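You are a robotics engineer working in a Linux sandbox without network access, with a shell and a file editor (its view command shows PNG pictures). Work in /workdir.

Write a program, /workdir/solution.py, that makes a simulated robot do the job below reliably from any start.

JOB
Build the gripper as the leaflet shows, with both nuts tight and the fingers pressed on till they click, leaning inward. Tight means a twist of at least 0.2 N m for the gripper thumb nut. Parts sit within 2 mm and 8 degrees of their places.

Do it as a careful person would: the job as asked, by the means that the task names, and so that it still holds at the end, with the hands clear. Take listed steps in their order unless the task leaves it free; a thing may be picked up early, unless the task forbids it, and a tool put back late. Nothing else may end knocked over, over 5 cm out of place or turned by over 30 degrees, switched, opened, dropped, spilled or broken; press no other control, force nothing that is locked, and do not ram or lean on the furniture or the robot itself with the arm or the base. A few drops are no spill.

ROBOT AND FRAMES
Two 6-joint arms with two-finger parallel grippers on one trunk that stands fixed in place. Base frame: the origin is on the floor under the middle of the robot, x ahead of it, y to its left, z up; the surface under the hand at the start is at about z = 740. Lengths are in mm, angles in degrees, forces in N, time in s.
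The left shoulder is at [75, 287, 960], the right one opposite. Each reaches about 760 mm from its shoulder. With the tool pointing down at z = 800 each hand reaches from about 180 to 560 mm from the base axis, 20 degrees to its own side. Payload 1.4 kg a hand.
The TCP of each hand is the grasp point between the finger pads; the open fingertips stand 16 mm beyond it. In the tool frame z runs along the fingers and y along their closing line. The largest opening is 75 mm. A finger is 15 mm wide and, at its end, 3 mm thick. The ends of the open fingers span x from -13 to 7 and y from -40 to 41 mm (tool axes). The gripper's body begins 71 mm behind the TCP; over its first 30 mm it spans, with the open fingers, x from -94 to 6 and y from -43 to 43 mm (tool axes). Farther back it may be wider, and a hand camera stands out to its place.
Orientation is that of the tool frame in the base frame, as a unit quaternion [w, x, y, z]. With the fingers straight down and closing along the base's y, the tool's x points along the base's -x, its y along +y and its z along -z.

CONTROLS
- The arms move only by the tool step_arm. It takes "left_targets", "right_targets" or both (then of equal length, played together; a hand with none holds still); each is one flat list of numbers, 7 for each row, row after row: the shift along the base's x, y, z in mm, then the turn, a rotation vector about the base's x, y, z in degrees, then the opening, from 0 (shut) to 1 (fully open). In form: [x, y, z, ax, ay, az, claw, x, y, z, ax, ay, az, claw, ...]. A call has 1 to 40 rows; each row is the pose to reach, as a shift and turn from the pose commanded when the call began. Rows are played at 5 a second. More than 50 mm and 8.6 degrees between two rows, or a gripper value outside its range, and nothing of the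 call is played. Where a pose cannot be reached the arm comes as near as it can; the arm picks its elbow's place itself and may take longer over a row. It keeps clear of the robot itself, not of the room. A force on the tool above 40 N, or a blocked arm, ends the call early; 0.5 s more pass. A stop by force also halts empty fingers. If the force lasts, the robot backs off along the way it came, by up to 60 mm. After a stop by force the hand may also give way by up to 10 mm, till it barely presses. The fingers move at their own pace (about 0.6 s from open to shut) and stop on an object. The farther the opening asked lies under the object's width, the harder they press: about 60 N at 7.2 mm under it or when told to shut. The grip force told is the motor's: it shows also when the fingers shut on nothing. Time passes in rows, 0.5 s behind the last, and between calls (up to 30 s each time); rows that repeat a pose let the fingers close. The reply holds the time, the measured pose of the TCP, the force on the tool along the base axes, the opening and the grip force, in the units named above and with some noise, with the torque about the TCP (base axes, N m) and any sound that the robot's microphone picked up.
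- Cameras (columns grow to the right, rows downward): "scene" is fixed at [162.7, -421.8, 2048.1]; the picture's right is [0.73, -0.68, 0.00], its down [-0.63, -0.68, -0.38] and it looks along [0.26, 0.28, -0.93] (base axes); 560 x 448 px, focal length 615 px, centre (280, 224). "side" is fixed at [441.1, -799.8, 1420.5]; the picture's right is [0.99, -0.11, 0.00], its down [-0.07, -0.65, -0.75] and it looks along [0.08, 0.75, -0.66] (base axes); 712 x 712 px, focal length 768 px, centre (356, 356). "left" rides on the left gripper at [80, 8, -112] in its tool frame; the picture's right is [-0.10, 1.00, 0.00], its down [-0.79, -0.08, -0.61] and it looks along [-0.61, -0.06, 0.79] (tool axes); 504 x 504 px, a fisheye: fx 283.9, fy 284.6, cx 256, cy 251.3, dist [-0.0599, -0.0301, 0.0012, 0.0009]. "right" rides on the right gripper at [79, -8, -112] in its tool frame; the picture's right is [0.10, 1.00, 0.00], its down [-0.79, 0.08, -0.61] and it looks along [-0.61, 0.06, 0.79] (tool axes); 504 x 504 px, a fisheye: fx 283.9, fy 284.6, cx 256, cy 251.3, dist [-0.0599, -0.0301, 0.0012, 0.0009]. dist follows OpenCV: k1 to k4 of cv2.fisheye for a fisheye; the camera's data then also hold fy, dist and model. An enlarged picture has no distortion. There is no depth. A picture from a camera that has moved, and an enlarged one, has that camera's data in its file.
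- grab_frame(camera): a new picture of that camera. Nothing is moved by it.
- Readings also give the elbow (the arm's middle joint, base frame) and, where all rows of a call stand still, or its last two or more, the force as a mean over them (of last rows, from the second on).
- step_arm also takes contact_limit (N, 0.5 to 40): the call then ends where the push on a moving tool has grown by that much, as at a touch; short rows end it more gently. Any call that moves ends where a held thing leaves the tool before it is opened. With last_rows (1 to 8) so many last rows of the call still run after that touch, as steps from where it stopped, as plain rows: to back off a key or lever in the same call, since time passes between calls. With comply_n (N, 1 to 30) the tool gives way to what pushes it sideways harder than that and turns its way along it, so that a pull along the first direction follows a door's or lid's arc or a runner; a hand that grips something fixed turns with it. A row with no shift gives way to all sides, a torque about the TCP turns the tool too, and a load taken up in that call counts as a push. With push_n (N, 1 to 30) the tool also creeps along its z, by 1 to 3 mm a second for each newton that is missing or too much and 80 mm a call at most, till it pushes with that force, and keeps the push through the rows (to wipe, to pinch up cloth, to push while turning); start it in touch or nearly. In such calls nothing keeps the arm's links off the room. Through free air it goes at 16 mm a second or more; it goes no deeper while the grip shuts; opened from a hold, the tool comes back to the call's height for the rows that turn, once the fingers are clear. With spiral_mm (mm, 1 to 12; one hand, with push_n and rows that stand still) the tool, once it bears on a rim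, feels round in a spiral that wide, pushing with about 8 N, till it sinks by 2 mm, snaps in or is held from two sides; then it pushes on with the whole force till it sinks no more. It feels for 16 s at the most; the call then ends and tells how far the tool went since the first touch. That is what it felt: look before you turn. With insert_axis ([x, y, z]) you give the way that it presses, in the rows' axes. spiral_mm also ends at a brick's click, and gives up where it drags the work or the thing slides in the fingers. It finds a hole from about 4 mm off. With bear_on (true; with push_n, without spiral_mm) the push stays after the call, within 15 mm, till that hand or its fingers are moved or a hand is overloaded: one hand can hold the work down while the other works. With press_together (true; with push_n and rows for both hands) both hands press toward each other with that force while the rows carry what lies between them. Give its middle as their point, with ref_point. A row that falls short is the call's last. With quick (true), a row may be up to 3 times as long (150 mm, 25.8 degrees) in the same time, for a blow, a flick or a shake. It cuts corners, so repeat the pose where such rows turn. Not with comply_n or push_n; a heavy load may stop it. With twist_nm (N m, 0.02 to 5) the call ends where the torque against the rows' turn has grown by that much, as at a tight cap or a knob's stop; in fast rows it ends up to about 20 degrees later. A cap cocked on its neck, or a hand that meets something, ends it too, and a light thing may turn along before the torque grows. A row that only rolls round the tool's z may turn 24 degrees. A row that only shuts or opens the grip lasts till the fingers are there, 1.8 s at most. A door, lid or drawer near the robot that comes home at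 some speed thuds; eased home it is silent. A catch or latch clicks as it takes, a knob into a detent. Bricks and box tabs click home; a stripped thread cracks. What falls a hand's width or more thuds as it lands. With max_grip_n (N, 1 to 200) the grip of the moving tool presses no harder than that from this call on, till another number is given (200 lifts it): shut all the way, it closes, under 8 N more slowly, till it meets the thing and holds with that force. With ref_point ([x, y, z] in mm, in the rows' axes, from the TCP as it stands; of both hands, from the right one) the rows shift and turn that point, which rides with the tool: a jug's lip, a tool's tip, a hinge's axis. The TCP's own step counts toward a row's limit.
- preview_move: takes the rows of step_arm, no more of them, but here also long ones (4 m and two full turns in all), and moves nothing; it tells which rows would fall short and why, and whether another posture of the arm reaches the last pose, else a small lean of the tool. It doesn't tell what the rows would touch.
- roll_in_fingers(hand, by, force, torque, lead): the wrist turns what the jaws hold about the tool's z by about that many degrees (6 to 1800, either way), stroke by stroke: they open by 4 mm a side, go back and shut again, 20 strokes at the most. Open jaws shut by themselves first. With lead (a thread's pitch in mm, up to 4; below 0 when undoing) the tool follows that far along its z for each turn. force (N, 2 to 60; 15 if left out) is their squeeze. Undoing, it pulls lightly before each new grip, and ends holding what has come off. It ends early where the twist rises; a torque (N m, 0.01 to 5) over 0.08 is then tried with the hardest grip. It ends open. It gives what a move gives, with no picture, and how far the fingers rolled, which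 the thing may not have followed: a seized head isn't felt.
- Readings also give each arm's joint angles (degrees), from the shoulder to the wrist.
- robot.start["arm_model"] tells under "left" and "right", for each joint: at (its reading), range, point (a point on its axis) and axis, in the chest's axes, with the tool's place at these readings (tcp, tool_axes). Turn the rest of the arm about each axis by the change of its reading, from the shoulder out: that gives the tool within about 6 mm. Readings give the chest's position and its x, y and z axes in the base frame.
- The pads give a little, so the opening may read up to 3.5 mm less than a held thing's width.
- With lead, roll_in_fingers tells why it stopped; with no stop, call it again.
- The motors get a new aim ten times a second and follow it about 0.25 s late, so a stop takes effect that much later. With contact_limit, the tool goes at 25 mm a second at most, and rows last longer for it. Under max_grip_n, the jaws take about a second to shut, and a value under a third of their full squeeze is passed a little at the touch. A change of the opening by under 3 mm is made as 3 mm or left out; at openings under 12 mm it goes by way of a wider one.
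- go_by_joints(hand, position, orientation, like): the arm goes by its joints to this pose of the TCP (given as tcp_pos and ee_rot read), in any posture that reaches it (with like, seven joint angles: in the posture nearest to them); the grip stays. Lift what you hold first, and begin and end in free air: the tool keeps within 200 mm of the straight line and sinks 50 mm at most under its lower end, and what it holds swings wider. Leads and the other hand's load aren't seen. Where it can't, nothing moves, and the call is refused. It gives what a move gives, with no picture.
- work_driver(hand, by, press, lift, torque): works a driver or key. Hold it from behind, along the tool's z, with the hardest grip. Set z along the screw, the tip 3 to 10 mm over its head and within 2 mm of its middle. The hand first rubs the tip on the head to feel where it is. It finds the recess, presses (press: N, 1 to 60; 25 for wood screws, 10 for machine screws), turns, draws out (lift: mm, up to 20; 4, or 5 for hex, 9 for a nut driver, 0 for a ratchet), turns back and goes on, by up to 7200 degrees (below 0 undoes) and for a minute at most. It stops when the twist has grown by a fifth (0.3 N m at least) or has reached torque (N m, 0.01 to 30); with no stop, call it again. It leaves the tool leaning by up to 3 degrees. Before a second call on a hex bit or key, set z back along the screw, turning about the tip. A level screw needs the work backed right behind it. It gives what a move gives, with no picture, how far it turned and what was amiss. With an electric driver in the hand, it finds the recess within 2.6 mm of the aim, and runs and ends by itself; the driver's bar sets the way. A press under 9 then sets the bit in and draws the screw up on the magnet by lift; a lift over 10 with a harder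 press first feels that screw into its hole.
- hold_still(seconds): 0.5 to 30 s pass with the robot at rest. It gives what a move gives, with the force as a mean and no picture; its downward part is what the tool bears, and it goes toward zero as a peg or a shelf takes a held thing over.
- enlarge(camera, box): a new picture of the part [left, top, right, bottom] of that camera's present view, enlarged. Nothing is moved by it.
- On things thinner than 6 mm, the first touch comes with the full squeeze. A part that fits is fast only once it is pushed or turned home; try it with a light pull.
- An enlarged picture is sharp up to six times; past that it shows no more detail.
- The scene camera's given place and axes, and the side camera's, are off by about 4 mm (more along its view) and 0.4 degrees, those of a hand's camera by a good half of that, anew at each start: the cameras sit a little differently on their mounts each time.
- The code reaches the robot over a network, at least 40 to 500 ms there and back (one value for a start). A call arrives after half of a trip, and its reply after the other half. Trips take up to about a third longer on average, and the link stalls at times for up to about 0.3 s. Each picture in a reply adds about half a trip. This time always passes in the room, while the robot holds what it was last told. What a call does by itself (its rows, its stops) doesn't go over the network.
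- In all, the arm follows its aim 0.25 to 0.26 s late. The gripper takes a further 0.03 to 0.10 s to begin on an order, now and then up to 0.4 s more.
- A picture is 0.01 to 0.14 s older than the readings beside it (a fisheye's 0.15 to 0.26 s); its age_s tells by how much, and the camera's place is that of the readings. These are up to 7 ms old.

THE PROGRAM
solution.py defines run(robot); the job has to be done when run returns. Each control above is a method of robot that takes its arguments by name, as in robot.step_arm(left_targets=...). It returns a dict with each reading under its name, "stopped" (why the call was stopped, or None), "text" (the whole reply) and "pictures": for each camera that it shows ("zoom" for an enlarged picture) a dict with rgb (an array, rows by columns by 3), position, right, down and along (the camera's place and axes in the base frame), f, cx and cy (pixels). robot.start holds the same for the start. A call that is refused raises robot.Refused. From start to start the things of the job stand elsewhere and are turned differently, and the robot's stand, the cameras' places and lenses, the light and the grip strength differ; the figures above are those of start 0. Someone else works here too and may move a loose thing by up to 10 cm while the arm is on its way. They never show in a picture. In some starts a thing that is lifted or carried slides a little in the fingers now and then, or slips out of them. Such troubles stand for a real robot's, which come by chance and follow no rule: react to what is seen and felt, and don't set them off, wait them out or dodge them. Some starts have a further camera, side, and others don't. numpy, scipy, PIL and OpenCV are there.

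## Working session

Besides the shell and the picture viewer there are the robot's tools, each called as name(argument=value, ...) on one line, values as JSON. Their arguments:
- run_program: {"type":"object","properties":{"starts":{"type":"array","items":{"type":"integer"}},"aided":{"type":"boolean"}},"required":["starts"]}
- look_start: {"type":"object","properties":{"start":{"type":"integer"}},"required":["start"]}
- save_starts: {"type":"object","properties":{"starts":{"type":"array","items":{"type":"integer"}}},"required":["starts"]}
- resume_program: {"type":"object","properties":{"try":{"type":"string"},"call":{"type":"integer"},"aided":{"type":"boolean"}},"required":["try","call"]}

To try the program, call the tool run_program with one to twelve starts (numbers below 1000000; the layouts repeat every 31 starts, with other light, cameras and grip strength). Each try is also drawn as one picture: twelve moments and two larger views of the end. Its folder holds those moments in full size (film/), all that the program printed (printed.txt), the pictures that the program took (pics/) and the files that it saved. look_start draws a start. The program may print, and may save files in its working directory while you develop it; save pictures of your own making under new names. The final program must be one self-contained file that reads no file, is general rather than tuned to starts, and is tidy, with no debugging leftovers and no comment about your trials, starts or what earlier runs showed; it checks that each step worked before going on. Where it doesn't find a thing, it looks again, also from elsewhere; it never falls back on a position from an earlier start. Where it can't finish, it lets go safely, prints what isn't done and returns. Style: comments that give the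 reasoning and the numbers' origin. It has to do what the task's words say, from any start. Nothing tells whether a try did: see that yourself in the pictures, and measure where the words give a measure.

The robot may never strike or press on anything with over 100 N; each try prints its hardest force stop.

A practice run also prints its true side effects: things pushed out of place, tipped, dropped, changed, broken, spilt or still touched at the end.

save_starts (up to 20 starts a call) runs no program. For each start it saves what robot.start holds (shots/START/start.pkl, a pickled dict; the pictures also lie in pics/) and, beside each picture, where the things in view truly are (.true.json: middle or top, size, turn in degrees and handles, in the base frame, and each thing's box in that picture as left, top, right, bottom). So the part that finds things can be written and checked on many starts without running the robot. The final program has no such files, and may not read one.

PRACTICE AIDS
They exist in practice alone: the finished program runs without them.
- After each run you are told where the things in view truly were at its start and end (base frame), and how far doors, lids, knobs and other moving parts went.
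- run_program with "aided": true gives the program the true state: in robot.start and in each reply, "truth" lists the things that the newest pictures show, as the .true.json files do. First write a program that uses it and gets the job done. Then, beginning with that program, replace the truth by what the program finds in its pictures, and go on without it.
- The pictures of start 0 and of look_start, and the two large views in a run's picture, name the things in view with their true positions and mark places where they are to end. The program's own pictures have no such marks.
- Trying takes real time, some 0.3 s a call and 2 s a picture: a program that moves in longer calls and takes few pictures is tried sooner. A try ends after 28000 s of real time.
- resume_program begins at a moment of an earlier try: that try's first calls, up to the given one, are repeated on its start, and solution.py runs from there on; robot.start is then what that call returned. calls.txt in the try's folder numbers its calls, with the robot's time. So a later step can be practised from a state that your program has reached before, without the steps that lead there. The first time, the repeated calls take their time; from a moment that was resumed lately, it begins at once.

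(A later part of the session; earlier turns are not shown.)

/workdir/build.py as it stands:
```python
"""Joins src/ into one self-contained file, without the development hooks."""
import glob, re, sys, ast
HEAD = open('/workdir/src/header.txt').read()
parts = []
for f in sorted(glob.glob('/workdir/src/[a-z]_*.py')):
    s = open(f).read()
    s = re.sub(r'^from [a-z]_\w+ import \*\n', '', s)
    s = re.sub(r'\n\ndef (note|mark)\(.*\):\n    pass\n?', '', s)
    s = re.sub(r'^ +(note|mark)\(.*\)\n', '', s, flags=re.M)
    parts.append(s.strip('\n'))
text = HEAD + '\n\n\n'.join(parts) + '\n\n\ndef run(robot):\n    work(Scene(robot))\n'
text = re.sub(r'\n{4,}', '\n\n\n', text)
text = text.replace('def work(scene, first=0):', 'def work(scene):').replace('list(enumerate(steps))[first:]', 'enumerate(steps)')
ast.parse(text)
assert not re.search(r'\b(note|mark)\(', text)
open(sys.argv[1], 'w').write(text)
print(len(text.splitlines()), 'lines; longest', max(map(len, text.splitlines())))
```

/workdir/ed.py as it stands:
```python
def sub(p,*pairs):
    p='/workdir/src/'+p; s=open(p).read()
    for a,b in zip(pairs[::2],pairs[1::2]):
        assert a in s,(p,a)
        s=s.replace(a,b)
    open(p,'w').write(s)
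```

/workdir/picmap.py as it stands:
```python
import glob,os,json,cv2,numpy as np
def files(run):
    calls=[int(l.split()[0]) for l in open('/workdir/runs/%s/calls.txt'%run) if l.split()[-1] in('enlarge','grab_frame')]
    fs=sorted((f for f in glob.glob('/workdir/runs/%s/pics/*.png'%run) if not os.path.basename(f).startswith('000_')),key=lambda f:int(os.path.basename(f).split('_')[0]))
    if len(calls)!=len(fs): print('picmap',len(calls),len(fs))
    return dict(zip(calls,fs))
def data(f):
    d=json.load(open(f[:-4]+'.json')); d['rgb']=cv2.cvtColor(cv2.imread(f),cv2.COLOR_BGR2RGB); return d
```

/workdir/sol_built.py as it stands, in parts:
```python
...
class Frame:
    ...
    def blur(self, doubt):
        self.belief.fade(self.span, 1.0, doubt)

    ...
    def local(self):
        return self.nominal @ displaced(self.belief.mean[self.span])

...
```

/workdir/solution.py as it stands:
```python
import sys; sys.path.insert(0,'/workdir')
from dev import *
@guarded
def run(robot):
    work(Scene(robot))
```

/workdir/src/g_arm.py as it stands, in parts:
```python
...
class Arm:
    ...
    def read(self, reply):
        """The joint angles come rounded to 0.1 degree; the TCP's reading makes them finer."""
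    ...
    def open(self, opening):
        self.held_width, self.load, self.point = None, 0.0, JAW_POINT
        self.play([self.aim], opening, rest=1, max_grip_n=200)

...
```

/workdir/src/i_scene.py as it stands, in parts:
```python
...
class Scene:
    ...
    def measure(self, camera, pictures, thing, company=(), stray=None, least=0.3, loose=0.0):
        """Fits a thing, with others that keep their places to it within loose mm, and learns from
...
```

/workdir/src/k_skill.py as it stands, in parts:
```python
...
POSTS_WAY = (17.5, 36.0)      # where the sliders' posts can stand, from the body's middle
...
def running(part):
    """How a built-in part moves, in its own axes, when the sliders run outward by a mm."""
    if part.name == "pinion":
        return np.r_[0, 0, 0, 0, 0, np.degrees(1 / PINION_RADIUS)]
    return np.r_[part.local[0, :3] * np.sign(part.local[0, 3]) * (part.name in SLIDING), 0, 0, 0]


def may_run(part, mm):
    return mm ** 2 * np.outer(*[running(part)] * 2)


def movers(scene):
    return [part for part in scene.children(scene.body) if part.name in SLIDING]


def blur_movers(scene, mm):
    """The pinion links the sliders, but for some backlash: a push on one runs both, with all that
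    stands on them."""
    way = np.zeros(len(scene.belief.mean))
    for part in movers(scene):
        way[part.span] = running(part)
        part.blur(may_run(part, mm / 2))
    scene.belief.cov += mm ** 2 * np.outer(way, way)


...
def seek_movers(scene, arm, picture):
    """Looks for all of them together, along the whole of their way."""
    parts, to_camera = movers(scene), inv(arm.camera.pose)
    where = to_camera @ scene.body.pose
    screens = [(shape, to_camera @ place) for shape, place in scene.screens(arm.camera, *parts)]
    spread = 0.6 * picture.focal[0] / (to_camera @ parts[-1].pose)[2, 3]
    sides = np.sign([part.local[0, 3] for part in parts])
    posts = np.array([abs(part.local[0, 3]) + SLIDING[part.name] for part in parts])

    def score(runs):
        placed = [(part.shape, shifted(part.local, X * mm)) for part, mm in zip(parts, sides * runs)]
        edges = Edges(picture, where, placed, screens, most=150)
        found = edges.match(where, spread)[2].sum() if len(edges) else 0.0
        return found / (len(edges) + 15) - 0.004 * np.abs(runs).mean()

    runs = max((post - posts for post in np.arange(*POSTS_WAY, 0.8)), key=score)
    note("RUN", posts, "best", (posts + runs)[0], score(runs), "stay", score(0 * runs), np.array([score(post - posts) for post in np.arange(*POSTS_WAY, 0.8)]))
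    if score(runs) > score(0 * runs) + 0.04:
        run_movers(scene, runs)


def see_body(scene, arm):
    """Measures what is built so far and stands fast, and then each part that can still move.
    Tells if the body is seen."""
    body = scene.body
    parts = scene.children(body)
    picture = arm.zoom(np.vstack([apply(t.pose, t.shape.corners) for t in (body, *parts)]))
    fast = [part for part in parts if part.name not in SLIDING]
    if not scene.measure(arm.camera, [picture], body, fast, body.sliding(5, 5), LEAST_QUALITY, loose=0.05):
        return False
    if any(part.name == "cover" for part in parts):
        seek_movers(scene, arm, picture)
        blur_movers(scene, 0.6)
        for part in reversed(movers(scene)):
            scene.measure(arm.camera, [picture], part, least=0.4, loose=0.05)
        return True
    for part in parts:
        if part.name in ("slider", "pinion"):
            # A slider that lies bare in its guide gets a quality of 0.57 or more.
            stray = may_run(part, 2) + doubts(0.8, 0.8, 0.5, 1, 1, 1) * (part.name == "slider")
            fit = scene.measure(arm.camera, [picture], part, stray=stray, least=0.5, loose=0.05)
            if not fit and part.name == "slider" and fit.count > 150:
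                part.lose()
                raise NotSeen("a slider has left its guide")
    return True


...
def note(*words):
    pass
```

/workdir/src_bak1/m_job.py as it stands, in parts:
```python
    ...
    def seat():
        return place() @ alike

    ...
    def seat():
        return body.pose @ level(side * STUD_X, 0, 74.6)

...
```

```bash
cd /workdir; cat src/h_grasp.py src/j_plan.py
```

```text
from g_arm import *
# ---------------------------------------------------------------------------------------------
# How each part can be held, how it can lie, and which of its poses look and fit alike
# ---------------------------------------------------------------------------------------------
MAT_Z = 740.0
LEANS = (0, 4, -4, 7, -7, 10, -10)


def turns(count, flip=False):
    about_z = [level(0, 0, 0, 360 * k / count) for k in range(count)]
    return about_z + [p @ pose(Z * flip, rot(X * 180)) for p in about_z if flip]


class Kind:
    """A kind of part. Each hold is (point between two faces, closing axis, width, depths that the
    jaws' ends may reach beyond that point, leans of the closing axis, cost). force is the grip in N,
    tilt the most that the tool may be off the upright when the part is built in. The lesser holds
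    are off its middle or weak, and only serve to move it."""

    def __init__(self, name, alike, weight_at, force, tilt, holds, lesser=(), mass=0.0):
        self.name, self.shape, self.alike, self.mass = name, SHAPES[name], np.array(alike), mass
        self.weight_at, self.force, self.tilt = np.array(weight_at, float), force, tilt
        self.holds, self.firm = holds + list(lesser), len(holds)
        self.is_round = len(alike) >= 16
        self._grasps = self._rests = None

    @property
    def grasps(self):
        """Tool poses in the part's frame, with their widths, costs, pinched points, firmness, and
        for each the grasps that come 10 and 20 degrees further round (itself where there is none)."""
        if self._grasps is None:
            found, numbers = [], {}
            for hold, (point, axis, width, depths, leans, cost) in enumerate(self.holds):
                first = -Z if abs(axis @ Z) < 0.5 else X
                for side, depth, lean, step in product((1, -1), depths, leans, range(36)):
                    along = rot(axis * 10 * step) @ first
                    turn = np.c_[np.cross(side * axis, along), side * axis, along]
                    straight = pose(point - turn @ [PAD_X, 0, JAW_END - depth], turn)
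                    # With a lean, the higher jaw still has to reach that depth.
                    deeper = width / 2 * abs(np.tan(np.radians(lean)))
                    tool = turned(straight, turn[:, 0] * lean, np.array(point, float))
                    tool = shifted(tool, tool[:3, 2] * deeper)
                    if clearance(hand_shapes(straight, width + 7), [(self.shape, np.eye(4))], 2) >= 1.5:
                        numbers[hold, side, depth, lean, step] = len(found)
                        found.append((tool, width, cost + abs(lean) / 2 + depths.index(depth),
                                      (point, axis), hold < self.firm))
            beside = [[numbers.get((*key[:4], (key[4] + by) % 36), number) for by in (-1, 1, -2, 2)]
                      for key, number in numbers.items()]
            self._grasps = [np.array(column, float) for column in zip(*found)] + [np.array(beside)]
        return self._grasps

    @property
    def rests(self):
        """The poses in which it lies still on z = 0, with its weight over the origin; upright first."""
        if self._rests is None:
            corners, self._rests = self.shape.corners, []
            downs = [-Z, Z] + ([X] if self.is_round else list(Solid(corners).normals))
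            for down in downs:
                lie = Rotation.align_vectors([-Z], [down])[0].as_matrix()
                points = (corners - self.weight_at) @ lie.T
                foot = points[points[:, 2] < points[:, 2].min() + 0.05, :2]
                rolls = self.is_round and down is X
                if not rolls and (np.linalg.matrix_rank(foot - foot[0], 0.1) < 2
                                  or ConvexHull(foot).equations[:, 2].max() > 0.12 * points[:, 2].min()):
                    continue
                known = [(rest @ self.alike)[:, 2, :3] for rest in self._rests]
                if not any((ups @ lie[2]).max() > 0.999 for ups in known):
                    self._rests.append(pose(-lie @ self.weight_at - Z * points[:, 2].min(), lie))
        return self._rests


BETWEEN_TEETH = rot(Z * 11.25) @ Y
KINDS = {kind.name: kind for kind in (
    Kind("body", turns(1), (0, 0, 22), 60, 35,
         [((0, 0, 26), Y, 58, (9, 5), LEANS, 0)], mass=0.85),
    Kind("servo", turns(1), (0, 0, 18), 30, 20,
         [((0, 0, 31), Y, 20, (3.5,), (0,), 0), ((0, 0, 31), X, 40, (3.5,), (0,), 3)],
         [((0, 0, 19), Y, 20, (5,), (0,), 2), ((0, 0, 19), X, 40, (5,), (0,), 3)]),
    Kind("spacer", turns(24, 12), (0, 0, 6), 25, 20,
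         [((0, 0, 6), Y, 16, (3.5, 2), (0,), 0)], [((0, 0, 8), Y, 16, (2,), (0,), 3), ((0, 0, 6), Z, 12, (5,), (0,), 6)]),
    Kind("frame", turns(2), (0, 0, 7), 40, 20,
         [((0, 0, 10), Y, 58, (6, 2), LEANS, 0)],
         [((0, y, 13), Y, 6.6, (4.5,), LEANS, 2) for y in (-25.7, 25.7)]),
    Kind("pinion", turns(16, 10), (0, 0, 5), 25, 20,
         [((0, 0, 5), BETWEEN_TEETH, 26.5, (2.5, 1), (0,), 0)]),
    Kind("slider", turns(1), (-13, 10, 8), 30, 20,
         [((0, 0, 25), Y, 12, (4.5,), (0,), 0), ((0, 0, 25), X, 10.8, (4.5,), (0,), 0)],
         [((0, 7, 5), Y, 30, (2.5,), (0,), 4), ((-22, 18, 5), Z, 10, (2,), (0,), 4)]),
    Kind("cover", turns(2), (0, 0, 2.9), 40, 10,
         [((0, 0, 2.9), Y, 58, (1.6,), LEANS[:3], 0)],
         [((0, 0, 2.9), Y, 58, (1.6,), LEANS[3:], 0)]
         + [((x, y, 2.9), Y, 21.5, (4, 1.6), LEANS, 2) for x in (-26.8, 26.8) for y in (-18.25, 18.25)]),
    Kind("nut", turns(24), (0, 0, 8), 30, 1,
         [((0, 0, 9), Y, 25.3, (4.5,), (0,), 0)], [((0, 0, 9), Y, 25.3, (1.5,), (0,), 3)]),
    Kind("finger", turns(1), (-3, 0, 22), 50, 20,
         [((-5, 0, 28), Y, 20, (8,), (0,), 0)],
         [((-8, 0, 47), X, 6, (8, 4.5), (0,), 1), ((0, 0, 10), X, 18, (5,), (0,), 3),
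          ((-5, 0, 28), Y, 20, (4,), (0,), 2), ((-8, 0, 50), Y, 14, (0.5,), (0,), 4),
          ((-7, 0, 28.5), Z, 57, (4, 1), (0,), 8)]),
    Kind("tip", turns(2), (0, 0, 14), 40, 20,
         [((0, 0, 16), Y, 21, (8, 4), (0,), 0), ((0, 0, 16), X, 13, (8, 4), (0,), 3)],
         [((0, 0, z), axis, width, (2,), (0,), 3) for z in (7, 19) for axis, width in ((Y, 21), (X, 13))]
         + [((0, 0, 13), Z, 26, (3,), (0,), 6)]),
)}
from i_scene import *
# ---------------------------------------------------------------------------------------------
# Planning: which hand takes a part how, and where it is put down on the way if it has to be
# regripped, turned over or passed to the other hand
# ---------------------------------------------------------------------------------------------
TRANSFER_COST = 12.0      # in the units of Arm.strain
# Places on the mat between the robot and the trays, the handiest first.
SPOTS = [(450, 0)] + [(x, side * y) for x, y in ((340, 190), (310, 280), (345, 350), (295, 200), (300, 390))
                      for side in (1, -1)]
HAND_CORNERS = np.vstack([apply(place, shape.corners) for shape, place in hand_shapes(np.eye(4), 0)])
ON_JAW = np.arange(len(HAND_CORNERS)) < len(HAND_CORNERS) - len(PALM.corners) - len(CAMERA_ARM.corners)
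HAND_BULK = np.array([*product((-94, -43, 8), (-50, 0, 50), (-62, -105)), *product((-26, 6), (-25, 25), [-20]),
                      *product((-94, -10), (-34, 34), (-150, -200)), *product((45, 104), (-24, 24), (-102, -137))])


def lowest(tools, openings):
    """The height of the hand's lowest corner, and of its lowest corner behind the jaws' ends."""
    up = tools[..., 2, :3]
    heights = up @ HAND_CORNERS.T - np.abs(up[..., 1:2]) * np.asarray(openings)[..., None] / 2 * ON_JAW
    heights = heights + tools[..., 2, 3:]
    return heights.min(-1), heights[..., HAND_CORNERS[:, 2] < -40].min(-1)


def grazes(scene, thing, tools):
    """A quick test for many tool poses: whether the hand's bulk comes near the boxes round the
    other things, which are entered in a map of heights with cells of 10 mm."""
    heights, origin = np.zeros((100, 160)), np.array([0, -800])
    for other in scene.things:
        if other is not thing and other.parent is not thing:
            corners = apply(other.pose, other.shape.corners)
            (x0, y0), (x1, y1) = (np.clip((p[:2] - origin) // 10, 0, 160).astype(int)
                                  for p in (corners.min(0) - 15, corners.max(0) + 25))
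            heights[x0:x1, y0:y1] = np.maximum(heights[x0:x1, y0:y1], corners[:, 2].max() + 15)
    x, y, z = np.moveaxis(tools[..., :3, :3] @ HAND_BULK.T + tools[..., :3, 3:], -2, 0)
    cells = [np.clip((p - first) // 10, 0, count - 1).astype(int)
             for p, first, count in zip((x, y), origin, heights.shape)]
    return (z < heights[cells[0], cells[1]]).any(-1)


def tilt_of(tools):
    return np.degrees(np.arccos(np.clip(-tools[..., 2, 2], -1, 1)))


def way_out(tool):
    """Up, as nearly as the jaws can go without rubbing on what lies between them."""
    return unit(Z - tool[:3, 1] * tool[2, 1])


def posture_costs(arm, tools, widths, floor, rise, most_tilt=62):
    """What it costs to grip at these tool poses and to rise from there; inf where it can't be done."""
    costs = np.full(tools.shape[:-2], np.inf)
    ends, backs = lowest(tools, np.minimum(widths + 8, MOST_OPENING))
    tilts = tilt_of(tools)
    fine = (ends > floor + 0.9) & (backs > floor + 5) & (tilts < most_tilt + 0.5)
    raised = tools[fine]
    raised[:, 2, 3] += rise
    offsets = arm.offsets
    costs[fine] = (np.maximum(arm.strain(tools[fine], offsets), arm.strain(raised, offsets))
                   + tilts[fine] / 15 + np.maximum(floor + 2.2 - ends[fine], 0)
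                   + np.maximum(floor + 12 - backs[fine], 0) / 3)
    return costs


def best_opening(tool, width, obstacles):
    """The opening that leaves the most room to both the part and its neighbours, and that room."""
    room, margin = -np.inf, None
    for trial in np.minimum((8, 5.5, 3.5, 2.5), (MOST_OPENING - width) / 2):
        if min(trial, 6) > room:
            left = min(trial, clearance(hand_shapes(tool, width + 2 * trial), obstacles, 6))
            # Nothing else may get between the jaws, such as the rim of a tray.
            closing = [jaw for off in np.arange(0.7, trial, 2) for jaw in hand_shapes(tool, width + 2 * off)[:2]]
            if left > 0 and clearance(closing, obstacles, 0.1) < 0:
                left = 0
            room, margin = max((room, margin), (left, trial), key=lambda pair: pair[0])
    return width + 2 * margin, room


def crowding(tool, width, obstacles):
    room = best_opening(tool, width, obstacles)[1]
    return np.inf if room < 0.8 else 1.5 * max(4.5 - room, 0) + 4 * max(2 - room, 0)


class Transfer:
    """One pick and place. alike is the turn that makes the thing's pose the one meant here; goal
    is the number of the goal that is reached, or None if the thing is only laid down, at place."""

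    def __init__(self, thing, arm, alike, grasp, width, pinch, goal, place, cost):
        self.thing, self.arm, self.alike, self.grasp, self.width = thing, arm, alike, grasp, width
        self.pinch, self.axis = pinch
        self.goal, self.place, self.cost = goal, place, cost


def free_spots(scene, thing):
    room = Shape([cylinder(0, 0, 2 * max(thing.shape.radius, 45) + 20, 0, 60)], pitch=10)
    others = scene.obstacles(thing, *scene.children(thing))
    return [p for p in SPOTS if clearance([(room, level(*p, MAT_Z))], others, 1) > 0][:7]


def waypoints(scene, thing, finishing):
    """For each arm and grasp: the least cost of going on by way of a free spot on the mat, and the
    pose in which the part is then let go. finishing is the cost of going straight to the goal."""
    kind = thing.kind
    grasps, widths, costs, _, _, beside = kind.grasps
    spots = free_spots(scene, thing)
    rests = kind.rests[:1 if scene.children(thing) else None]
    places = np.array([level(*spot, MAT_Z, yaw) @ rest
                       for spot in spots for rest in rests for yaw in range(0, 360, 15)])
    tools = places[:, None] @ grasps
    taking = np.array([posture_costs(arm, tools, widths, MAT_Z, 30) for arm in scene.arms])
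    # Where the jaws reach under the part, it is let go up to 5 mm over the mat.
    ends, backs = lowest(tools, np.minimum(widths + 8, MOST_OPENING))
    drops = np.clip(np.maximum(MAT_Z + 2.2 - ends, MAT_Z + 6 - backs), 0, 5)
    tools[..., 2, 3] += drops
    laying = np.array([posture_costs(arm, tools, widths, MAT_Z, 30) for arm in scene.arms]) + drops
    # A round part on its side might roll away.
    laying += 15 * kind.is_round * (np.abs(places[:, 2, 2:3]) < 0.9)
    is_barred = np.isfinite(np.minimum(taking, laying)).any(0)
    is_barred[is_barred] = grazes(scene, thing, tools[is_barred])
    taking[:, is_barred] = laying[:, is_barred] = np.inf
    # A part that is let go 10 or 20 degrees off its rest drops onto it. The hand can lean only
    # some 40 degrees near the mat, so some can't be turned over otherwise.
    choices = np.c_[np.arange(len(grasps)), beside]
    onward = np.full(finishing.shape, np.inf)
    for _ in range(3):
        rest_of_way = (taking + (costs + np.minimum(finishing, onward))[:, None]).min((0, 2))
        total = laying + rest_of_way[:, None] + TRANSFER_COST
        tipped = total.min(1)[:, choices] + [0, 8, 8, 25, 25]
        onward = tipped.min(2)
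    used = choices[np.arange(len(grasps)), tipped.argmin(2)]
    where = np.take_along_axis(total.argmin(1), used, 1)
    return onward, tools[where, used] @ np.linalg.inv(grasps)


def plan(scene, thing, goals, rise):
    """The first transfer of the cheapest way to one of the goals, which are entered from rise mm
    above. None if there is no way."""
    kind, arms = thing.kind, scene.arms
    grasps, widths, costs, pinches, firm, _ = kind.grasps
    picks, puts = (thing.pose @ kind.alike)[:, None] @ grasps, np.array(goals)[:, None] @ grasps
    floor = scene.floor(apply(thing.pose, thing.shape.middle))
    picking = np.array([posture_costs(arm, picks, widths, floor, 25) for arm in arms]) + costs
    putting = np.array([posture_costs(arm, puts, widths, MAT_Z, rise + 15, kind.tilt) for arm in arms])
    putting += np.where(firm, tilt_of(puts) / 8, np.inf)
    known = {}

    def checked(costs_of_arms, tools, which, grasp):
        """Adds the cost of nearness to other things, which takes time, and so only when asked."""
        key = (id(tools), which, grasp)
        if key in known:
            return True
        others = scene.obstacles(thing, *(scene.children(thing) if tools is puts else []))
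        known[key] = crowding(tools[which, grasp], widths[grasp], others)
        costs_of_arms[:, which, grasp] += known[key]
        return False

    def cheapest(onward):
        while True:
            total = picking.min(1) + np.minimum(putting.min(1), onward)
            arm, grasp = np.unravel_index(total.argmin(), total.shape)
            if not np.isfinite(total[arm, grasp]):
                return None
            source, goal = picking[arm, :, grasp].argmin(), putting[arm, :, grasp].argmin()
            if putting[arm, goal, grasp] > onward[arm, grasp]:
                goal = None
            if checked(picking, picks, source, grasp) and (goal is None or checked(putting, puts, goal, grasp)):
                return total[arm, grasp], arm, source, grasp, goal

    best, places = cheapest(np.full((2, len(grasps)), np.inf)), None
    if (best is None or best[0] > TRANSFER_COST + 4) and free_spots(scene, thing):
        for arm, goal, grasp in np.argwhere(putting < putting.min() + 8)[:400]:
            checked(putting, puts, goal, grasp)
        onward, places = waypoints(scene, thing, putting.min(1))
        best = cheapest(onward)
    if best is None:
        return None
    cost, arm, source, grasp, goal = best
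    return Transfer(thing, arms[arm], kind.alike[source], grasps[grasp], widths[grasp], pinches[grasp], goal,
                    places[arm, grasp] if goal is None else goals[goal], cost)


def within_reach(arm, tool):
    """The pose, drawn toward the shoulder as far as the elbow needs."""
    for _ in range(30):
        if arm.chain.inverse(tool)[1] - max(arm.offsets[2], 0) > 17:
            break
        tool = shifted(tool, 5 * unit((arm.chain.shoulder - tool[:3, 3]) * [1, 1, 0]))
    return tool


def travel(scene, arm, tool, opening=None, pace=1.0):
    """From free air to free air: up no higher than needed, so that a part that slips falls gently,
    over by the joints, and down."""
    held = scene.children(arm)
    load = [part for thing in held for part in scene.shapes_of(thing, thing.local)]
    obstacles = scene.obstacles(*held, *(part for thing in held for part in scene.children(thing)))
    tops = [apply(place, shape.corners)[:, 2].max() for shape, place in obstacles]
    width = max(arm.width, opening or 0)

    def room(at, enough):
        shapes = hand_shapes(at, width) + [(shape, at @ place) for shape, place in load]
        low = min(apply(place, shape.corners)[:, 2].min() for shape, place in shapes)
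        near = [obstacle for obstacle, top in zip(obstacles, tops) if top > low - enough]
        return min(low - MAT_Z - TRAY_FLOOR, clearance(shapes, near, enough))

    if arm.is_adrift:
        arm.renew_aim()
    start, least, best = arm.pose, 15.0, None
    lower, upper = sorted((start[2, 3], tool[2, 3]))
    for height in (lower, *(upper + 20 * np.arange(10))):
        ends = [within_reach(arm, shifted(p, Z * max(height - p[2, 3], 0))) for p in (start, tool)]
        first, last = (arm.joints_for(p) for p in ends)
        count = int(max(norm(gap(*ends)[:3]) / 12, np.abs(last - first).max() / 5)) + 2
        # At speed the tool strays some 8 mm from its path, and a held part may tip by as much; near
        # the ends it is slow and may have less room.
        lack = 0.0
        for share in sorted(np.linspace(0, 1, count + 1)[1:-1], key=lambda s: abs(s - 0.5)):
            need = min(24 if held else 16, 7 + 3 * count * min(share, 1 - share))
            lack = max(lack, need - room(arm.links(first + (last - first) * share)[-1], need))
            if lack > least:
                break
        else:
            least, best = max(lack - 1, 0), (first, last, count)
        if lack == 0:
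            break
    if best is None:
        raise Trouble(f"there is no free way for the {arm.hand} hand")
    note("way", least)
    first, last, count = best
    goal = arm.joints_for(tool)
    easing = [first + (last - first) * s for s in (0.5 / count, 1 - 0.5 / count)]
    # A heavy load hangs some 25 mm under the aim, so the aim keeps its lead.
    lead = (arm.aim - arm.q) * (arm.load > 0)
    arm.play(lead + [first, first, *easing, last, last, (last + goal) / 2, goal], opening, pace, rest=1)
```

```bash
cd /workdir; cat > /tmp/e1.py <<'EOF'
from ed import sub
sub('k_skill.py', '''    """The pinion links the sliders, but for some backlash: a push on one runs both, with all that
    stands on them."""
    way = np.zeros(len(scene.belief.mean))
    for part in movers(scene):
        way[part.span] = running(part)
        part.blur(may_run(part, mm / 2))
    scene.belief.cov += mm ** 2 * np.outer(way, way)
''', '''    """The pinion links the sliders, but for some backlash: a push on one runs both, with all that
    stands on them."""
    ways = np.zeros((2, len(scene.belief.mean)))
    for part in movers(scene):
        ways[int(part.local[0, 3] < 0), part.span] = running(part)
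        part.blur(may_run(part, mm / 6))
    scene.belief.cov += mm ** 2 * ways.T @ (1 + np.eye(2) / 4) @ ways
''', '''    note("RUN", posts, "best", (posts + runs)[0], score(runs), "stay", score(0 * runs), np.array([score(post - posts) for post in np.arange(*POSTS_WAY, 0.8)]))
    if score(runs) > score(0 * runs) + 0.04:
''', '''    note("RUN", posts, "best", (posts + runs)[0], score(runs), "stay", score(0 * runs))
    # In plain view they score a third or more; where they are mostly hidden, chance gives a quarter.
    if score(runs) > max(score(0 * runs) + 0.04, 0.3):
''')
EOF
python /tmp/e1.py 2>&1 || PYTHONPATH=/workdir python /tmp/e1.py; cat rs.py; for r in runs/039*; do echo $r; grep -E " RUN" $r/log.txt | sed -E 's/\[[^]]*\]$//' | cut -c1-130; done | head -150
```

```text
"""offline: replay survey_body on stored pictures.  rs.py RUN ck call..."""
import sys
from dev import *
import picmap, dev
def joints(run):
    J={}
    for l in open('/workdir/runs/%s/joints.txt'%run):
        v=l.split(); J[int(v[0])]=(int(v[1]),np.array(list(map(float,v[3:9]))))
    return J
def widths(run):
    import re
    W={}
    for l in open('/workdir/runs/%s/log.txt'%run):
        m=re.search(r'^(\d+) .* ([lr]) at .* w (\S+) F',l)
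        if m: W[int(m[1])]=float(m[3])
    return W
def at_call(sc,run,call,J,F,W):
    c=max(k for k in J if k<call); side,q=J[c]; arm=sc.arms[side<0]; arm.take_joints(q); arm.width=W[c]
    pic=Picture(picmap.data(F[call])); arm.zoom=lambda pts: pic
    return arm
if __name__=='__main__':
    run=sys.argv[1]; J=joints(run); F=picmap.files(run); W=widths(run)
    sc=restore(None,run,int(sys.argv[2]))
    os.makedirs('/workdir/tmp',exist_ok=True); os.chdir('/workdir/tmp'); STATE['log']=sys.stdout
    for a in sys.argv[3:]:
        if a.startswith('put'):
            seat=[s for s in sc.seats.values() if s.part is None][0]; th=sc.children(seat.arm)[0]; seat.part=th; seat.arm.held_width=None
            th.hand_over(sc.body,seat.pose,np.zeros((6,6)),SEATED); continue
        STATE['calls']=int(a); arm=at_call(sc,run,int(a),J,F,W); t=time.time()
        try: survey_body(sc,arm)
        except Trouble as e: print('TROUBLE',e); break
        print(time.time()-t,[(p.name,round(p.local[0,3],1)) for p in movers(sc)])
runs/039_start1060
868 t923 r1128 RUN [24.75 22.81] best 23.90 0.52 stay 0.49 
898 t968 r1163 RUN [24.31 23.18] best 31.90 0.17 stay 0.06 
1071 t1226 r1503 RUN [34.77 33.97] best 23.10 0.33 stay 0.15 
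1253 t1484 r1928 RUN [23.69 22.67] best 24.70 0.41 stay 0.37 
1285 t1511 r1975 RUN [24.18 22.31] best 32.70 0.24 stay 0.16 
1301 t1526 r2008 RUN [33.40 36.66 33.44] best 24.70 0.51 stay 0.34 
1434 t1675 r2147 RUN [23.98 22.98 24.49] best 24.70 0.44 stay 0.46 
1472 t1708 r2197 RUN [24.10 23.09 24.64] best 24.70 0.47 stay 0.47 
1487 t1722 r2224 RUN [24.15 23.15 24.70 22.99] best 24.70 0.42 stay 0.49 
1520 t1762 r2263 RUN [23.95 22.94 24.52 22.59] best 23.90 0.40 stay 0.47 
1558 t1794 r2334 RUN [23.91 22.92 24.56 22.43] best 24.70 0.46 stay 0.43 
1574 t1809 r2371 RUN [24.17 23.17 24.80 22.71 24.92] best 24.70 0.53 stay 0.58 
1608 t1847 r2410 RUN [24.34 23.25 24.85 22.80 24.74] best 23.90 0.44 stay 0.50 
1654 t1886 r2496 RUN [24.01 22.88 24.60 22.30 24.26] best 24.70 0.49 stay 0.48 
1670 t1900 r2538 RUN [24.29 23.16 24.85 22.54 24.64 22.50] best 24.70 0.52 stay 0.54 
1674 t1908 r2545 RUN [23.93 22.80 24.66 21.85 24.39 22.22] best 24.70 0.36 stay 0.50 
1701 t1934 r2568 RUN [26.71 25.59 27.28 25.02 27.12 24.87] best 25.50 0.52 stay 0.35 
runs/039_start1061
812 t796 r1009 RUN [25.86 25.03] best 25.50 0.52 stay 0.51 
839 t825 r1037 RUN [25.69 25.17] best 35.90 0.21 stay 0.06 
1019 t1078 r1376 RUN [35.98 35.93] best 25.50 0.40 stay 0.19 
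1254 t1379 r1776 RUN [25.22 25.08] best 25.50 0.48 stay 0.47 
1281 t1400 r1818 RUN [25.29 24.91] best 35.90 0.26 stay 0.08 
1296 t1414 r1846 RUN [35.78 35.26 35.72] best 27.10 0.53 stay 0.33 
1402 t1528 r1967 RUN [26.36 25.85 26.75] best 26.30 0.48 stay 0.53 
1440 t1559 r2016 RUN [26.05 25.25 26.47] best 27.10 0.45 stay 0.45 
1455 t1571 r2041 RUN [26.25 25.43 25.42 26.78] best 25.50 0.43 stay 0.48 
1486 t1608 r2083 RUN [26.24 25.43 25.31 26.84] best 27.10 0.44 stay 0.49 
1508 t1625 r2119 RUN [26.14 25.32 25.07 26.77] best 26.30 0.48 stay 0.52 
1518 t1641 r2166 RUN [29.71 26.40 25.20 26.67] best 25.50 0.50 stay 0.42 
1540 t1659 r2206 RUN [25.15 25.36 25.41 25.48 25.38] best 25.50 0.50 stay 0.50 
1624 t1755 r2300 RUN [25.30 25.55 25.75 25.63 25.47] best 25.50 0.54 stay 0.55 
1653 t1778 r2348 RUN [23.84 25.09 25.60 25.46 25.24] best 25.50 0.44 stay 0.46 
1665 t1796 r2408 RUN [23.89 28.07 25.42 25.52 25.14] best 26.30 0.48 stay 0.45 
1684 t1812 r2452 RUN [24.46 29.08 26.03 26.08 25.92 25.49] best 26.30 0.49 stay 0.52 
1688 t1819 r2460 RUN [24.32 28.86 26.09 25.94 25.93 25.10] best 25.50 0.54 stay 0.57 
runs/039_start1062
844 t864 r1105 RUN [26.56 27.42] best 27.10 0.44 stay 0.47 
872 t898 r1133 RUN [26.73 27.46] best 27.10 0.44 stay 0.42 
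1041 t1142 r1454 RUN [27.04 27.31] best 27.10 0.43 stay 0.44 
1362 t1516 r2071 RUN [26.88 27.28] best 27.10 0.47 stay 0.50 
1396 t1543 r2114 RUN [26.77 27.33] best 35.10 0.26 stay 0.22 
1411 t1556 r2140 RUN [35.30 36.85 35.29] best 27.90 0.54 stay 0.35 
1545 t1697 r2267 RUN [27.79 27.68 27.81] best 27.90 0.51 stay 0.53 
1573 t1719 r2298 RUN [27.71 27.62 27.68] best 27.90 0.53 stay 0.55 
1594 t1744 r2349 RUN [27.84 27.72 27.88] best 27.90 0.51 stay 0.52 
1620 t1772 r2415 RUN [27.75 27.60 27.80] best 27.90 0.45 stay 0.47 
1635 t1785 r2439 RUN [28.37 28.86 28.94 27.93] best 28.70 0.48 stay 0.52 
1666 t1820 r2477 RUN [28.10 28.61 28.70 27.61] best 27.90 0.45 stay 0.45 
1700 t1847 r2544 RUN [28.42 29.29 28.53 28.09] best 27.90 0.47 stay 0.47 
1718 t1862 r2589 RUN [28.20 29.06 28.29 27.86 27.90] best 27.90 0.44 stay 0.44 
1755 t1900 r2630 RUN [27.63 29.32 28.56 28.18 28.60] best 28.70 0.51 stay 0.54 
1786 t1925 r2685 RUN [27.47 29.27 28.91 28.11 28.26] best 28.70 0.50 stay 0.47 
1806 t1942 r2730 RUN [30.06 30.33 29.55 28.81 29.58 29.26] best 28.70 0.50 stay 0.53 
1810 t1950 r2738 RUN [30.73 30.73 30.44 28.93 29.91 29.26] best 29.50 0.44 stay 0.54 
1837 t1973 r2761 RUN [27.13 27.09 26.63 25.24 26.47 25.54] best 26.30 0.58 stay 0.49 
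runs/039_start1063
879 t1045 r1217 RUN [25.70 24.85] best 25.50 0.53 stay 0.53 
905 t1080 r1245 RUN [25.61 24.86] best 25.50 0.41 stay 0.46 
1133 t1408 r1617 RUN [25.28 24.69] best 25.50 0.42 stay 0.38 
1320 t1694 r2070 RUN [25.83 25.22] best 25.50 0.46 stay 0.43 
1354 t1727 r2127 RUN [25.15 24.66] best 25.50 0.42 stay 0.36 
1369 t1743 r2156 RUN [25.37 25.42 25.48] best 24.70 0.42 stay 0.41 
1508 t1915 r2300 RUN [24.85 25.14 25.18] best 25.50 0.45 stay 0.42 
1546 t1952 r2359 RUN [25.18 25.84 25.24] best 24.70 0.38 stay 0.36 
1561 t1968 r2392 RUN [24.57 25.52 25.14 24.77] best 24.70 0.51 stay 0.53 
1594 t2009 r2434 RUN [24.75 25.66 25.20 25.03] best 24.70 0.41 stay 0.43 
1620 t2035 r2489 RUN [24.88 25.70 25.57 25.10] best 25.50 0.48 stay 0.50 
1636 t2058 r2567 RUN [24.98 25.78 25.66 25.25] best 25.50 0.45 stay 0.46 
1656 t2078 r2616 RUN [25.09 25.90 25.83 25.43 25.60] best 25.50 0.50 stay 0.50 
1727 t2166 r2696 RUN [24.84 25.33 25.69 25.18 25.77] best 25.50 0.47 stay 0.51 
1754 t2192 r2750 RUN [24.83 25.35 25.76 25.01 25.83] best 24.70 0.45 stay 0.48 
1770 t2215 r2842 RUN [24.43 25.21 25.64 24.84 25.76] best 21.50 0.44 stay 0.30 
1787 t2233 r2887 RUN [20.58 21.22 21.22 21.26 21.47 21.43] best 21.50 0.43 stay 0.44 
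1791 t2241 r2896 RUN [20.78 21.47 21.48 21.26 22.05 21.61] best 21.50 0.48 stay 0.54 
1813 t2265 r2918 RUN [25.14 25.92 26.40 25.62 26.20 25.81] best 27.10 0.51 stay 0.34 
1835 t2289 r2937 RUN [26.07 26.06 26.15 25.92 25.93 26.07] best 26.30 0.51 stay 0.46 
runs/039_start1068
858 t891 r1066 RUN [25.31 25.80] best 25.50 0.54 stay 0.52 
883 t924 r1091 RUN [25.04 25.43] best 26.30 0.28 stay 0.27 
1062 t1172 r1451 RUN [24.45 24.72] best 25.50 0.45 stay 0.35 
1372 t1560 r2007 RUN [25.39 25.68] best 25.50 0.50 stay 0.50 
1400 t1583 r2051 RUN [24.81 25.08] best 31.90 0.24 stay 0.19 
1415 t1596 r2077 RUN [32.95 33.13 33.10] best 24.70 0.51 stay 0.36 
1550 t1743 r2204 RUN [24.97 24.18 24.52] best 24.70 0.43 stay 0.46 
1587 t1774 r2260 RUN [25.11 24.25 24.49] best 24.70 0.51 stay 0.50 
1603 t1788 r2294 RUN [25.20 24.36 25.23 24.65] best 24.70 0.43 stay 0.47 
1637 t1829 r2332 RUN [25.65 24.65 25.90 24.70] best 24.70 0.46 stay 0.49 
1674 t1859 r2394 RUN [25.65 24.69 25.87 24.85] best 25.50 0.49 stay 0.47 
1692 t1875 r2427 RUN [26.48 28.30 26.33 25.28 25.26] best 25.50 0.52 stay 0.50 
1725 t1915 r2474 RUN [26.57 28.63 26.18 25.38 25.65] best 25.50 0.53 stay 0.53 
1763 t1946 r2542 RUN [26.06 28.18 25.76 24.92 25.16] best 25.50 0.48 stay 0.45 
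1784 t1965 r2587 RUN [26.50 28.62 26.39 25.37 25.54 26.38] best 25.50 0.46 stay 0.52 
1788 t1972 r2594 RUN [26.42 28.52 26.29 25.29 25.43 26.31] best 25.50 0.53 stay 0.55 
runs/039_start1073
860 t894 r1097 RUN [24.77 24.59] best 24.70 0.51 stay 0.51 
888 t929 r1129 RUN [24.70 24.35] best 24.70 0.50 stay 0.49 
1115 t1246 r1581 RUN [24.64 24.23] best 24.70 0.32 stay 0.33 
1303 t1511 r2018 RUN [25.28 24.66] best 24.70 0.43 stay 0.44 
1336 t1538 r2067 RUN [24.82 24.08] best 24.70 0.42 stay 0.43 
1352 t1553 r2098 RUN [24.51 23.99 24.53] best 23.90 0.45 stay 0.44 
1487 t1704 r2233 RUN [24.25 23.54 24.27] best 24.70 0.45 stay 0.44 
1523 t1733 r2283 RUN [24.54 24.04 24.39] best 23.10 0.40 stay 0.38 
1538 t1747 r2309 RUN [23.97 23.29 23.42 23.84] best 23.90 0.40 stay 0.40 
1570 t1782 r2347 RUN [24.05 23.28 23.78 23.95] best 23.90 0.47 stay 0.47 
1598 t1805 r2390 RUN [25.24 23.86 24.30 24.95] best 23.90 0.49 stay 0.49 
1618 t1829 r2456 RUN [24.86 23.69 24.22 24.23] best 23.90 0.49 stay 0.50 
1637 t1852 r2539 RUN [25.29 24.20 24.74 24.65] best 25.50 0.44 stay 0.44 
1654 t1867 r2579 RUN [26.52 25.25 25.69 26.60 26.51] best 24.70 0.45 stay 0.46 
1686 t1901 r2616 RUN [26.08 24.56 25.10 26.46 26.08] best 25.50 0.46 stay 0.47 
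1717 t1927 r2688 RUN [26.46 25.24 25.51 26.62 26.34] best 25.50 0.46 stay 0.45 
1733 t1941 r2735 RUN [25.78 24.54 24.98 25.89 25.40 25.07] best 24.70 0.54 stay 0.52 
1737 t1948 r2742 RUN [25.49 24.27 24.66 25.59 24.98 24.96] best 24.70 0.49 stay 0.49 
1762 t1972 r2765 RUN [26.50 25.31 25.62 26.51 26.19 25.81] best 25.50 0.51 stay 0.34 
1787 t1995 r2787 RUN [26.19 26.21 26.06 26.46 26.08 25.92] best 25.50 0.50 stay 0.34 
```

```bash
cd /workdir; grep CHECKPOINT runs/039_start1068/log.txt | tail -12; grep CHECKPOINT runs/039_start1061/log.txt | tail -9; awk 'length>119{print FILENAME": "FNR": "length}' src/*.py
```

```text
1193 t1368 r1796 CHECKPOINT 1193 stroke
1205 t1382 r1813 CHECKPOINT 1205 stroke
1231 t1404 r1857 CHECKPOINT 1231 step 11 finger 1
1369 t1553 r1997 CHECKPOINT 1369 held finger
1416 t1596 r2079 CHECKPOINT 1416 step 12 finger 2
1547 t1734 r2195 CHECKPOINT 1547 held finger
1604 t1788 r2295 CHECKPOINT 1604 step 13 tip 1
1634 t1820 r2320 CHECKPOINT 1634 held tip
1693 t1875 r2428 CHECKPOINT 1693 step 14 tip 2
1722 t1906 r2459 CHECKPOINT 1722 held tip
1785 t1965 r2588 CHECKPOINT 1785 step 15 centring the sliders
1789 t1972 r2596 CHECKPOINT 1789 step 16 parking the hands
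1297 t1414 r1847 CHECKPOINT 1297 step 12 finger 2
1300 t1423 r1857 CHECKPOINT 1300 trouble
1399 t1520 r1959 CHECKPOINT 1399 held finger
1456 t1571 r2043 CHECKPOINT 1456 step 13 tip 1
1483 t1600 r2073 CHECKPOINT 1483 held tip
1541 t1659 r2208 CHECKPOINT 1541 step 14 tip 2
1621 t1747 r2287 CHECKPOINT 1621 held tip
1685 t1812 r2454 CHECKPOINT 1685 step 15 centring the sliders
1689 t1819 r2462 CHECKPOINT 1689 step 16 parking the hands
src/h_grasp.py: 80: 122
src/l_find.py: 237: 135
src/m_job.py: 121: 227
```

```bash
cd /workdir; python rs.py 039_start1068 1634 1637 1674 put 1692 1725 1763 2>&1 | cut -c1-190 | grep -v "^.*  m[0-9]* body"; echo; python rs.py 039_start1061 1621 1624 1653 1665 put 1684 1688 2>&1 | cut -c1-190 | grep -v "  m[0-9]"; echo;  python rs.py 039_start1062 1363 1362 1396 2>&1 | tail -3
```

```text
1637 t1820 r0 RUN [25.65 24.66 25.89 24.71] best 24.70 0.46 stay 0.48
1637 t1820 r0   m349 finger +0  q 0.65 n 277 d [-0.12 -0.10 -0.04 0.01 0.00 -0.05] sd [0.20 0.19 0.37] sw 0.4% cpu 0.1
1637 t1820 r1   m350 finger +0  q 0.58 n 270 d [-0.24 -0.22 -0.06 0.11 -0.01 -0.07] sd [0.29 0.27 0.50] sw 0.6% cpu 0.1
1637 t1820 r1   m351 slider +0  q 0.00 n 0 NONE d [0.00 0.00 0.00 0.00 0.00 0.00] sd [0.40 0.69 0.33] sw -0.3% cpu 0.0
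1637 t1820 r1   m352 slider +0  q 0.00 n 1 NONE d [0.00 0.00 0.00 0.00 0.00 0.00] sd [0.25 0.32 0.37] sw -0.4% cpu 0.0
0.5822849273681641 [('slider', np.float64(-25.5)), ('slider', np.float64(24.7)), ('finger', np.float64(-25.8)), ('finger', np.float64(24.8))]
1674 t1820 r1 RUN [25.47 24.69 25.78 24.78] best 25.50 0.48 stay 0.45
1674 t1820 r1   m354 finger +0  q 0.76 n 133 d [-0.38 -0.51 -0.06 0.00 -0.05 -0.01] sd [0.15 0.22 0.29] sw 0.5% cpu 0.1
1674 t1820 r1   m355 finger +0  q 0.67 n 87 d [-0.23 -0.13 -0.08 0.04 0.04 0.00] sd [0.19 0.33 0.35] sw 0.7% cpu 0.1
1674 t1820 r1   m356 slider +0  q 0.70 n 15 d [0.32 0.54 0.00 0.00 0.01 -0.02] sd [0.15 0.22 0.28] sw -0.3% cpu 0.1
1674 t1820 r1   m357 slider +0  q 0.00 n 0 NONE d [0.00 0.00 0.00 0.00 0.00 0.00] sd [0.22 0.39 0.30] sw -0.4% cpu 0.0
0.5941238403320312 [('slider', np.float64(-25.7)), ('slider', np.float64(24.6)), ('finger', np.float64(-26.0)), ('finger', np.float64(25.3))]
1692 t1820 r2 RUN [25.68 24.57 26.00 25.27 25.21] best 25.50 0.46 stay 0.46
1692 t1820 r2   m359 tip +0  q 0.91 n 56 d [0.37 -0.47 -0.02 0.05 0.06 0.25] sd [0.24 0.44 0.81] sw -0.0% cpu 0.1
1692 t1820 r2   m360 finger +0  q 0.76 n 131 d [0.18 -0.12 0.01 0.01 -0.05 0.02] sd [0.14 0.20 0.32] sw 0.4% cpu 0.0
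1692 t1820 r2   m361 finger +0  q 0.70 n 129 d [-0.07 -0.23 0.04 0.07 -0.05 -0.10] sd [0.18 0.29 0.40] sw 0.5% cpu 0.0
1692 t1820 r2   m362 slider +0  q 0.71 n 15 d [-0.07 -0.14 0.00 -0.00 0.00 -0.00] sd [0.13 0.19 0.32] sw -0.3% cpu 0.0
1692 t1820 r2   m363 slider +0  q 0.00 n 0 NONE d [0.00 0.00 0.00 0.00 0.00 0.00] sd [0.23 0.40 0.35] sw -0.4% cpu 0.0
0.6034154891967773 [('slider', np.float64(-25.7)), ('slider', np.float64(24.9)), ('finger', np.float64(-26.0)), ('finger', np.float64(25.5)), ('tip', np.float64(17.5))]
1725 t1820 r2 RUN [25.67 24.91 26.02 25.47 25.47] best 25.50 0.52 stay 0.54
1725 t1820 r2   m365 tip +0  q 0.90 n 49 d [0.28 0.08 0.06 0.04 0.05 0.15] sd [0.31 0.18 0.69] sw 0.6% cpu 0.1
1725 t1820 r2   m366 finger +0  q 0.56 n 154 d [0.08 0.10 0.00 0.03 0.03 0.09] sd [0.16 0.15 0.35] sw 0.4% cpu 0.1
1725 t1820 r2   m367 finger +0  q 0.63 n 249 d [0.02 0.21 -0.01 0.02 -0.03 0.11] sd [0.21 0.20 0.42] sw 0.5% cpu 0.1
1725 t1820 r2   m368 slider +0  q 0.00 n 0 NONE d [0.00 0.00 0.00 0.00 0.00 0.00] sd [0.19 0.24 0.35] sw -0.3% cpu 0.0
1725 t1820 r2   m369 slider +0  q 0.66 n 13 d [0.22 0.44 0.00 0.01 -0.00 0.00] sd [0.20 0.20 0.38] sw -0.4% cpu 0.0
0.6246137619018555 [('slider', np.float64(-26.1)), ('slider', np.float64(24.7)), ('finger', np.float64(-26.1)), ('finger', np.float64(25.2)), ('tip', np.float64(17.3))]
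1763 t1820 r3 RUN [26.06 24.69 26.05 25.20 25.32] best 25.50 0.48 stay 0.47
1763 t1820 r3   m371 tip +0  q 0.90 n 56 d [-0.13 -0.10 -0.01 0.02 -0.04 0.09] sd [0.15 0.22 0.41] sw 0.7% cpu 0.1
1763 t1820 r3   m372 finger +0  q 0.69 n 95 d [0.05 -0.07 -0.03 -0.02 -0.03 0.02] sd [0.12 0.16 0.27] sw 0.4% cpu 0.0
1763 t1820 r3   m373 finger +0  q 0.46 n 192 d [0.09 0.06 0.08 0.05 -0.01 -0.17] sd [0.15 0.23 0.31] sw 0.4% cpu 0.0
1763 t1820 r3   m374 slider +0  q 0.00 n 0 NONE d [0.00 0.00 0.00 0.00 0.00 0.00] sd [0.17 0.27 0.28] sw -0.3% cpu 0.0
1763 t1820 r3   m375 slider +0  q 0.00 n 0 NONE d [0.00 0.00 0.00 0.00 0.00 0.00] sd [0.19 0.32 0.31] sw -0.4% cpu 0.0
0.5646660327911377 [('slider', np.float64(-26.3)), ('slider', np.float64(24.9)), ('finger', np.float64(-26.3)), ('finger', np.float64(25.4)), ('tip', np.float64(17.5))]

1624 t1747 r0 RUN [25.30 25.55 25.75 25.63 25.47] best 25.50 0.54 stay 0.55
0.6645622253417969 [('slider', np.float64(24.0)), ('slider', np.float64(-25.2)), ('finger', np.float64(-25.5)), ('finger', np.float64(25.2)), ('tip', np.float64(16.9))]
1653 t1747 r1 RUN [24.06 25.17 25.44 25.23 25.00] best 25.50 0.36 stay 0.37
0.5942730903625488 [('slider', np.float64(23.9)), ('slider', np.float64(-28.3)), ('finger', np.float64(-25.7)), ('finger', np.float64(25.1)), ('tip', np.float64(16.8))]
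1665 t1747 r2 RUN [23.73 28.67 26.03 24.91 24.59] best 25.50 0.41 stay 0.39
0.6098425388336182 [('slider', np.float64(24.3)), ('slider', np.float64(-28.5)), ('finger', np.float64(-25.8)), ('finger', np.float64(25.5)), ('tip', np.float64(17.2))]
1684 t1747 r2 RUN [24.32 28.41 25.71 25.50 25.65 25.24] best 26.30 0.44 stay 0.41
0.6452789306640625 [('slider', np.float64(24.1)), ('slider', np.float64(-29.0)), ('finger', np.float64(-26.3)), ('finger', np.float64(25.3)), ('tip', np.float64(-18.2)), ('tip', np.float64(1
1688 t1747 r3 RUN [24.09 28.98 26.30 25.27 26.18 24.91] best 25.50 0.55 stay 0.56
0.6545562744140625 [('slider', np.float64(24.3)), ('slider', np.float64(-28.9)), ('finger', np.float64(-26.1)), ('finger', np.float64(25.5)), ('tip', np.float64(-18.1)), ('tip', np.float64(1

    obj,st=Un(open('/workdir/runs/%s/ck/%05d.pkl'%(run,call),'rb')).load(); STATE.update(st)
              ~~~~^^^^^^^^^^^^^^^^^^^^^^^^^^^^^^^^^^^^^^^^^^^^^^^^
FileNotFoundError: [Errno 2] No such file or directory: '/workdir/runs/039_start1062/ck/01363.pkl'
```

```bash
cd /workdir; cat > /tmp/e1.py <<'EOF'
from ed import sub
sub('k_skill.py', '''        for part in reversed(movers(scene)):
            scene.measure(arm.camera, [picture], part, least=0.4, loose=0.05)
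        return True
''', '''        hidden = [seat.mate for seat in scene.seats.values() if seat.name == "finger" and seat.part]
        for part in reversed(movers(scene)):
            if part not in hidden:
                scene.measure(arm.camera, [picture], part, least=0.4, loose=0.05)
        return True
''')
sub('h_grasp.py', '''         [((0, 0, 6), Y, 16, (3.5, 2), (0,), 0)], [((0, 0, 8), Y, 16, (2,), (0,), 3), ((0, 0, 6), Z, 12, (5,), (0,), 6)]),
''', '''         [((0, 0, 6), Y, 16, (3.5, 2), (0,), 0)],
         [((0, 0, 8), Y, 16, (2,), (0,), 3), ((0, 0, 6), Z, 12, (5,), (0,), 6)]),
''')
EOF
PYTHONPATH=/workdir python /tmp/e1.py; python rs.py 039_start1061 1621 1624 1653 1665 put 1684 1688 2>&1 | cut -c1-220 | grep -v "  m[0-9]"; cp -r src src_bak10; python build.py solution.py; grep -n "note\|mark(" solution.py; python - <<'EOF'
import ast,builtins,sys
src=open('/workdir/solution.py').read()
t=ast.parse(src)
defs=set()
for n in ast.walk(t):
    if isinstance(n,(ast.FunctionDef,ast.ClassDef)): defs.add(n.name)
import re
names=[n.id for n in ast.walk(t) if isinstance(n,ast.Name) and isinstance(n.ctx,ast.Load)]+[n.attr for n in ast.walk(t) if isinstance(n,ast.Attribute) and isinstance(n.ctx,ast.Load)]
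print('unused defs',[d for d in defs if d not in names and not d.startswith('__')])
st={n.id for n in ast.walk(t) if isinstance(n,ast.Name) and isinstance(n.ctx,ast.Store)}|{n.attr for n in ast.walk(t) if isinstance(n,ast.Attribute) and isinstance(n.ctx,ast.Store)}
print('unused vars',[d for d in st if d not in names])
# per-function unused locals
for f in ast.walk(t):
    if isinstance(f,ast.FunctionDef):
        s={n.id for n in ast.walk(f) if isinstance(n,ast.Name) and isinstance(n.ctx,ast.Store)}|{a.arg for a in f.args.args}
        l={n.id for n in ast.walk(f) if isinstance(n,ast.Name) and isinstance(n.ctx,ast.Load)}
        u=s-l-{'_','self'}
        if u: print(f.name,u)
EOF
```

```text
1624 t1747 r0 RUN [25.30 25.55 25.75 25.63 25.47] best 25.50 0.54 stay 0.55
0.5570564270019531 [('slider', np.float64(25.1)), ('slider', np.float64(-25.4)), ('finger', np.float64(-25.7)), ('finger', np.float64(25.4)), ('tip', np.float64(17.2))]
1653 t1747 r1 RUN [25.15 25.40 25.56 25.48 25.29] best 25.50 0.35 stay 0.36
0.5116472244262695 [('slider', np.float64(24.8)), ('slider', np.float64(-25.4)), ('finger', np.float64(-25.7)), ('finger', np.float64(25.2)), ('tip', np.float64(16.9))]
1665 t1747 r1 RUN [24.65 25.63 25.95 24.99 24.72] best 25.50 0.42 stay 0.39
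0.5199363231658936 [('slider', np.float64(25.2)), ('slider', np.float64(-25.5)), ('finger', np.float64(-25.8)), ('finger', np.float64(25.5)), ('tip', np.float64(17.3))]
1684 t1747 r2 RUN [25.24 25.49 25.70 25.57 25.65 25.35] best 26.30 0.44 stay 0.42
0.5858311653137207 [('slider', np.float64(25.0)), ('slider', np.float64(-26.0)), ('finger', np.float64(-26.3)), ('finger', np.float64(25.4)), ('tip', np.float64(-18.2)), ('tip', np.float64(17.0))]
1688 t1747 r3 RUN [25.02 26.00 26.25 25.36 26.16 25.05] best 25.50 0.55 stay 0.57
0.5964539051055908 [('slider', np.float64(25.2)), ('slider', np.float64(-25.8)), ('finger', np.float64(-26.1)), ('finger', np.float64(25.5)), ('tip', np.float64(-18.1)), ('tip', np.float64(17.2))]
2914 lines; longest 117
unused defs ['rays']
unused vars ['in_frame', '_']
insist {'tries_left'}
```

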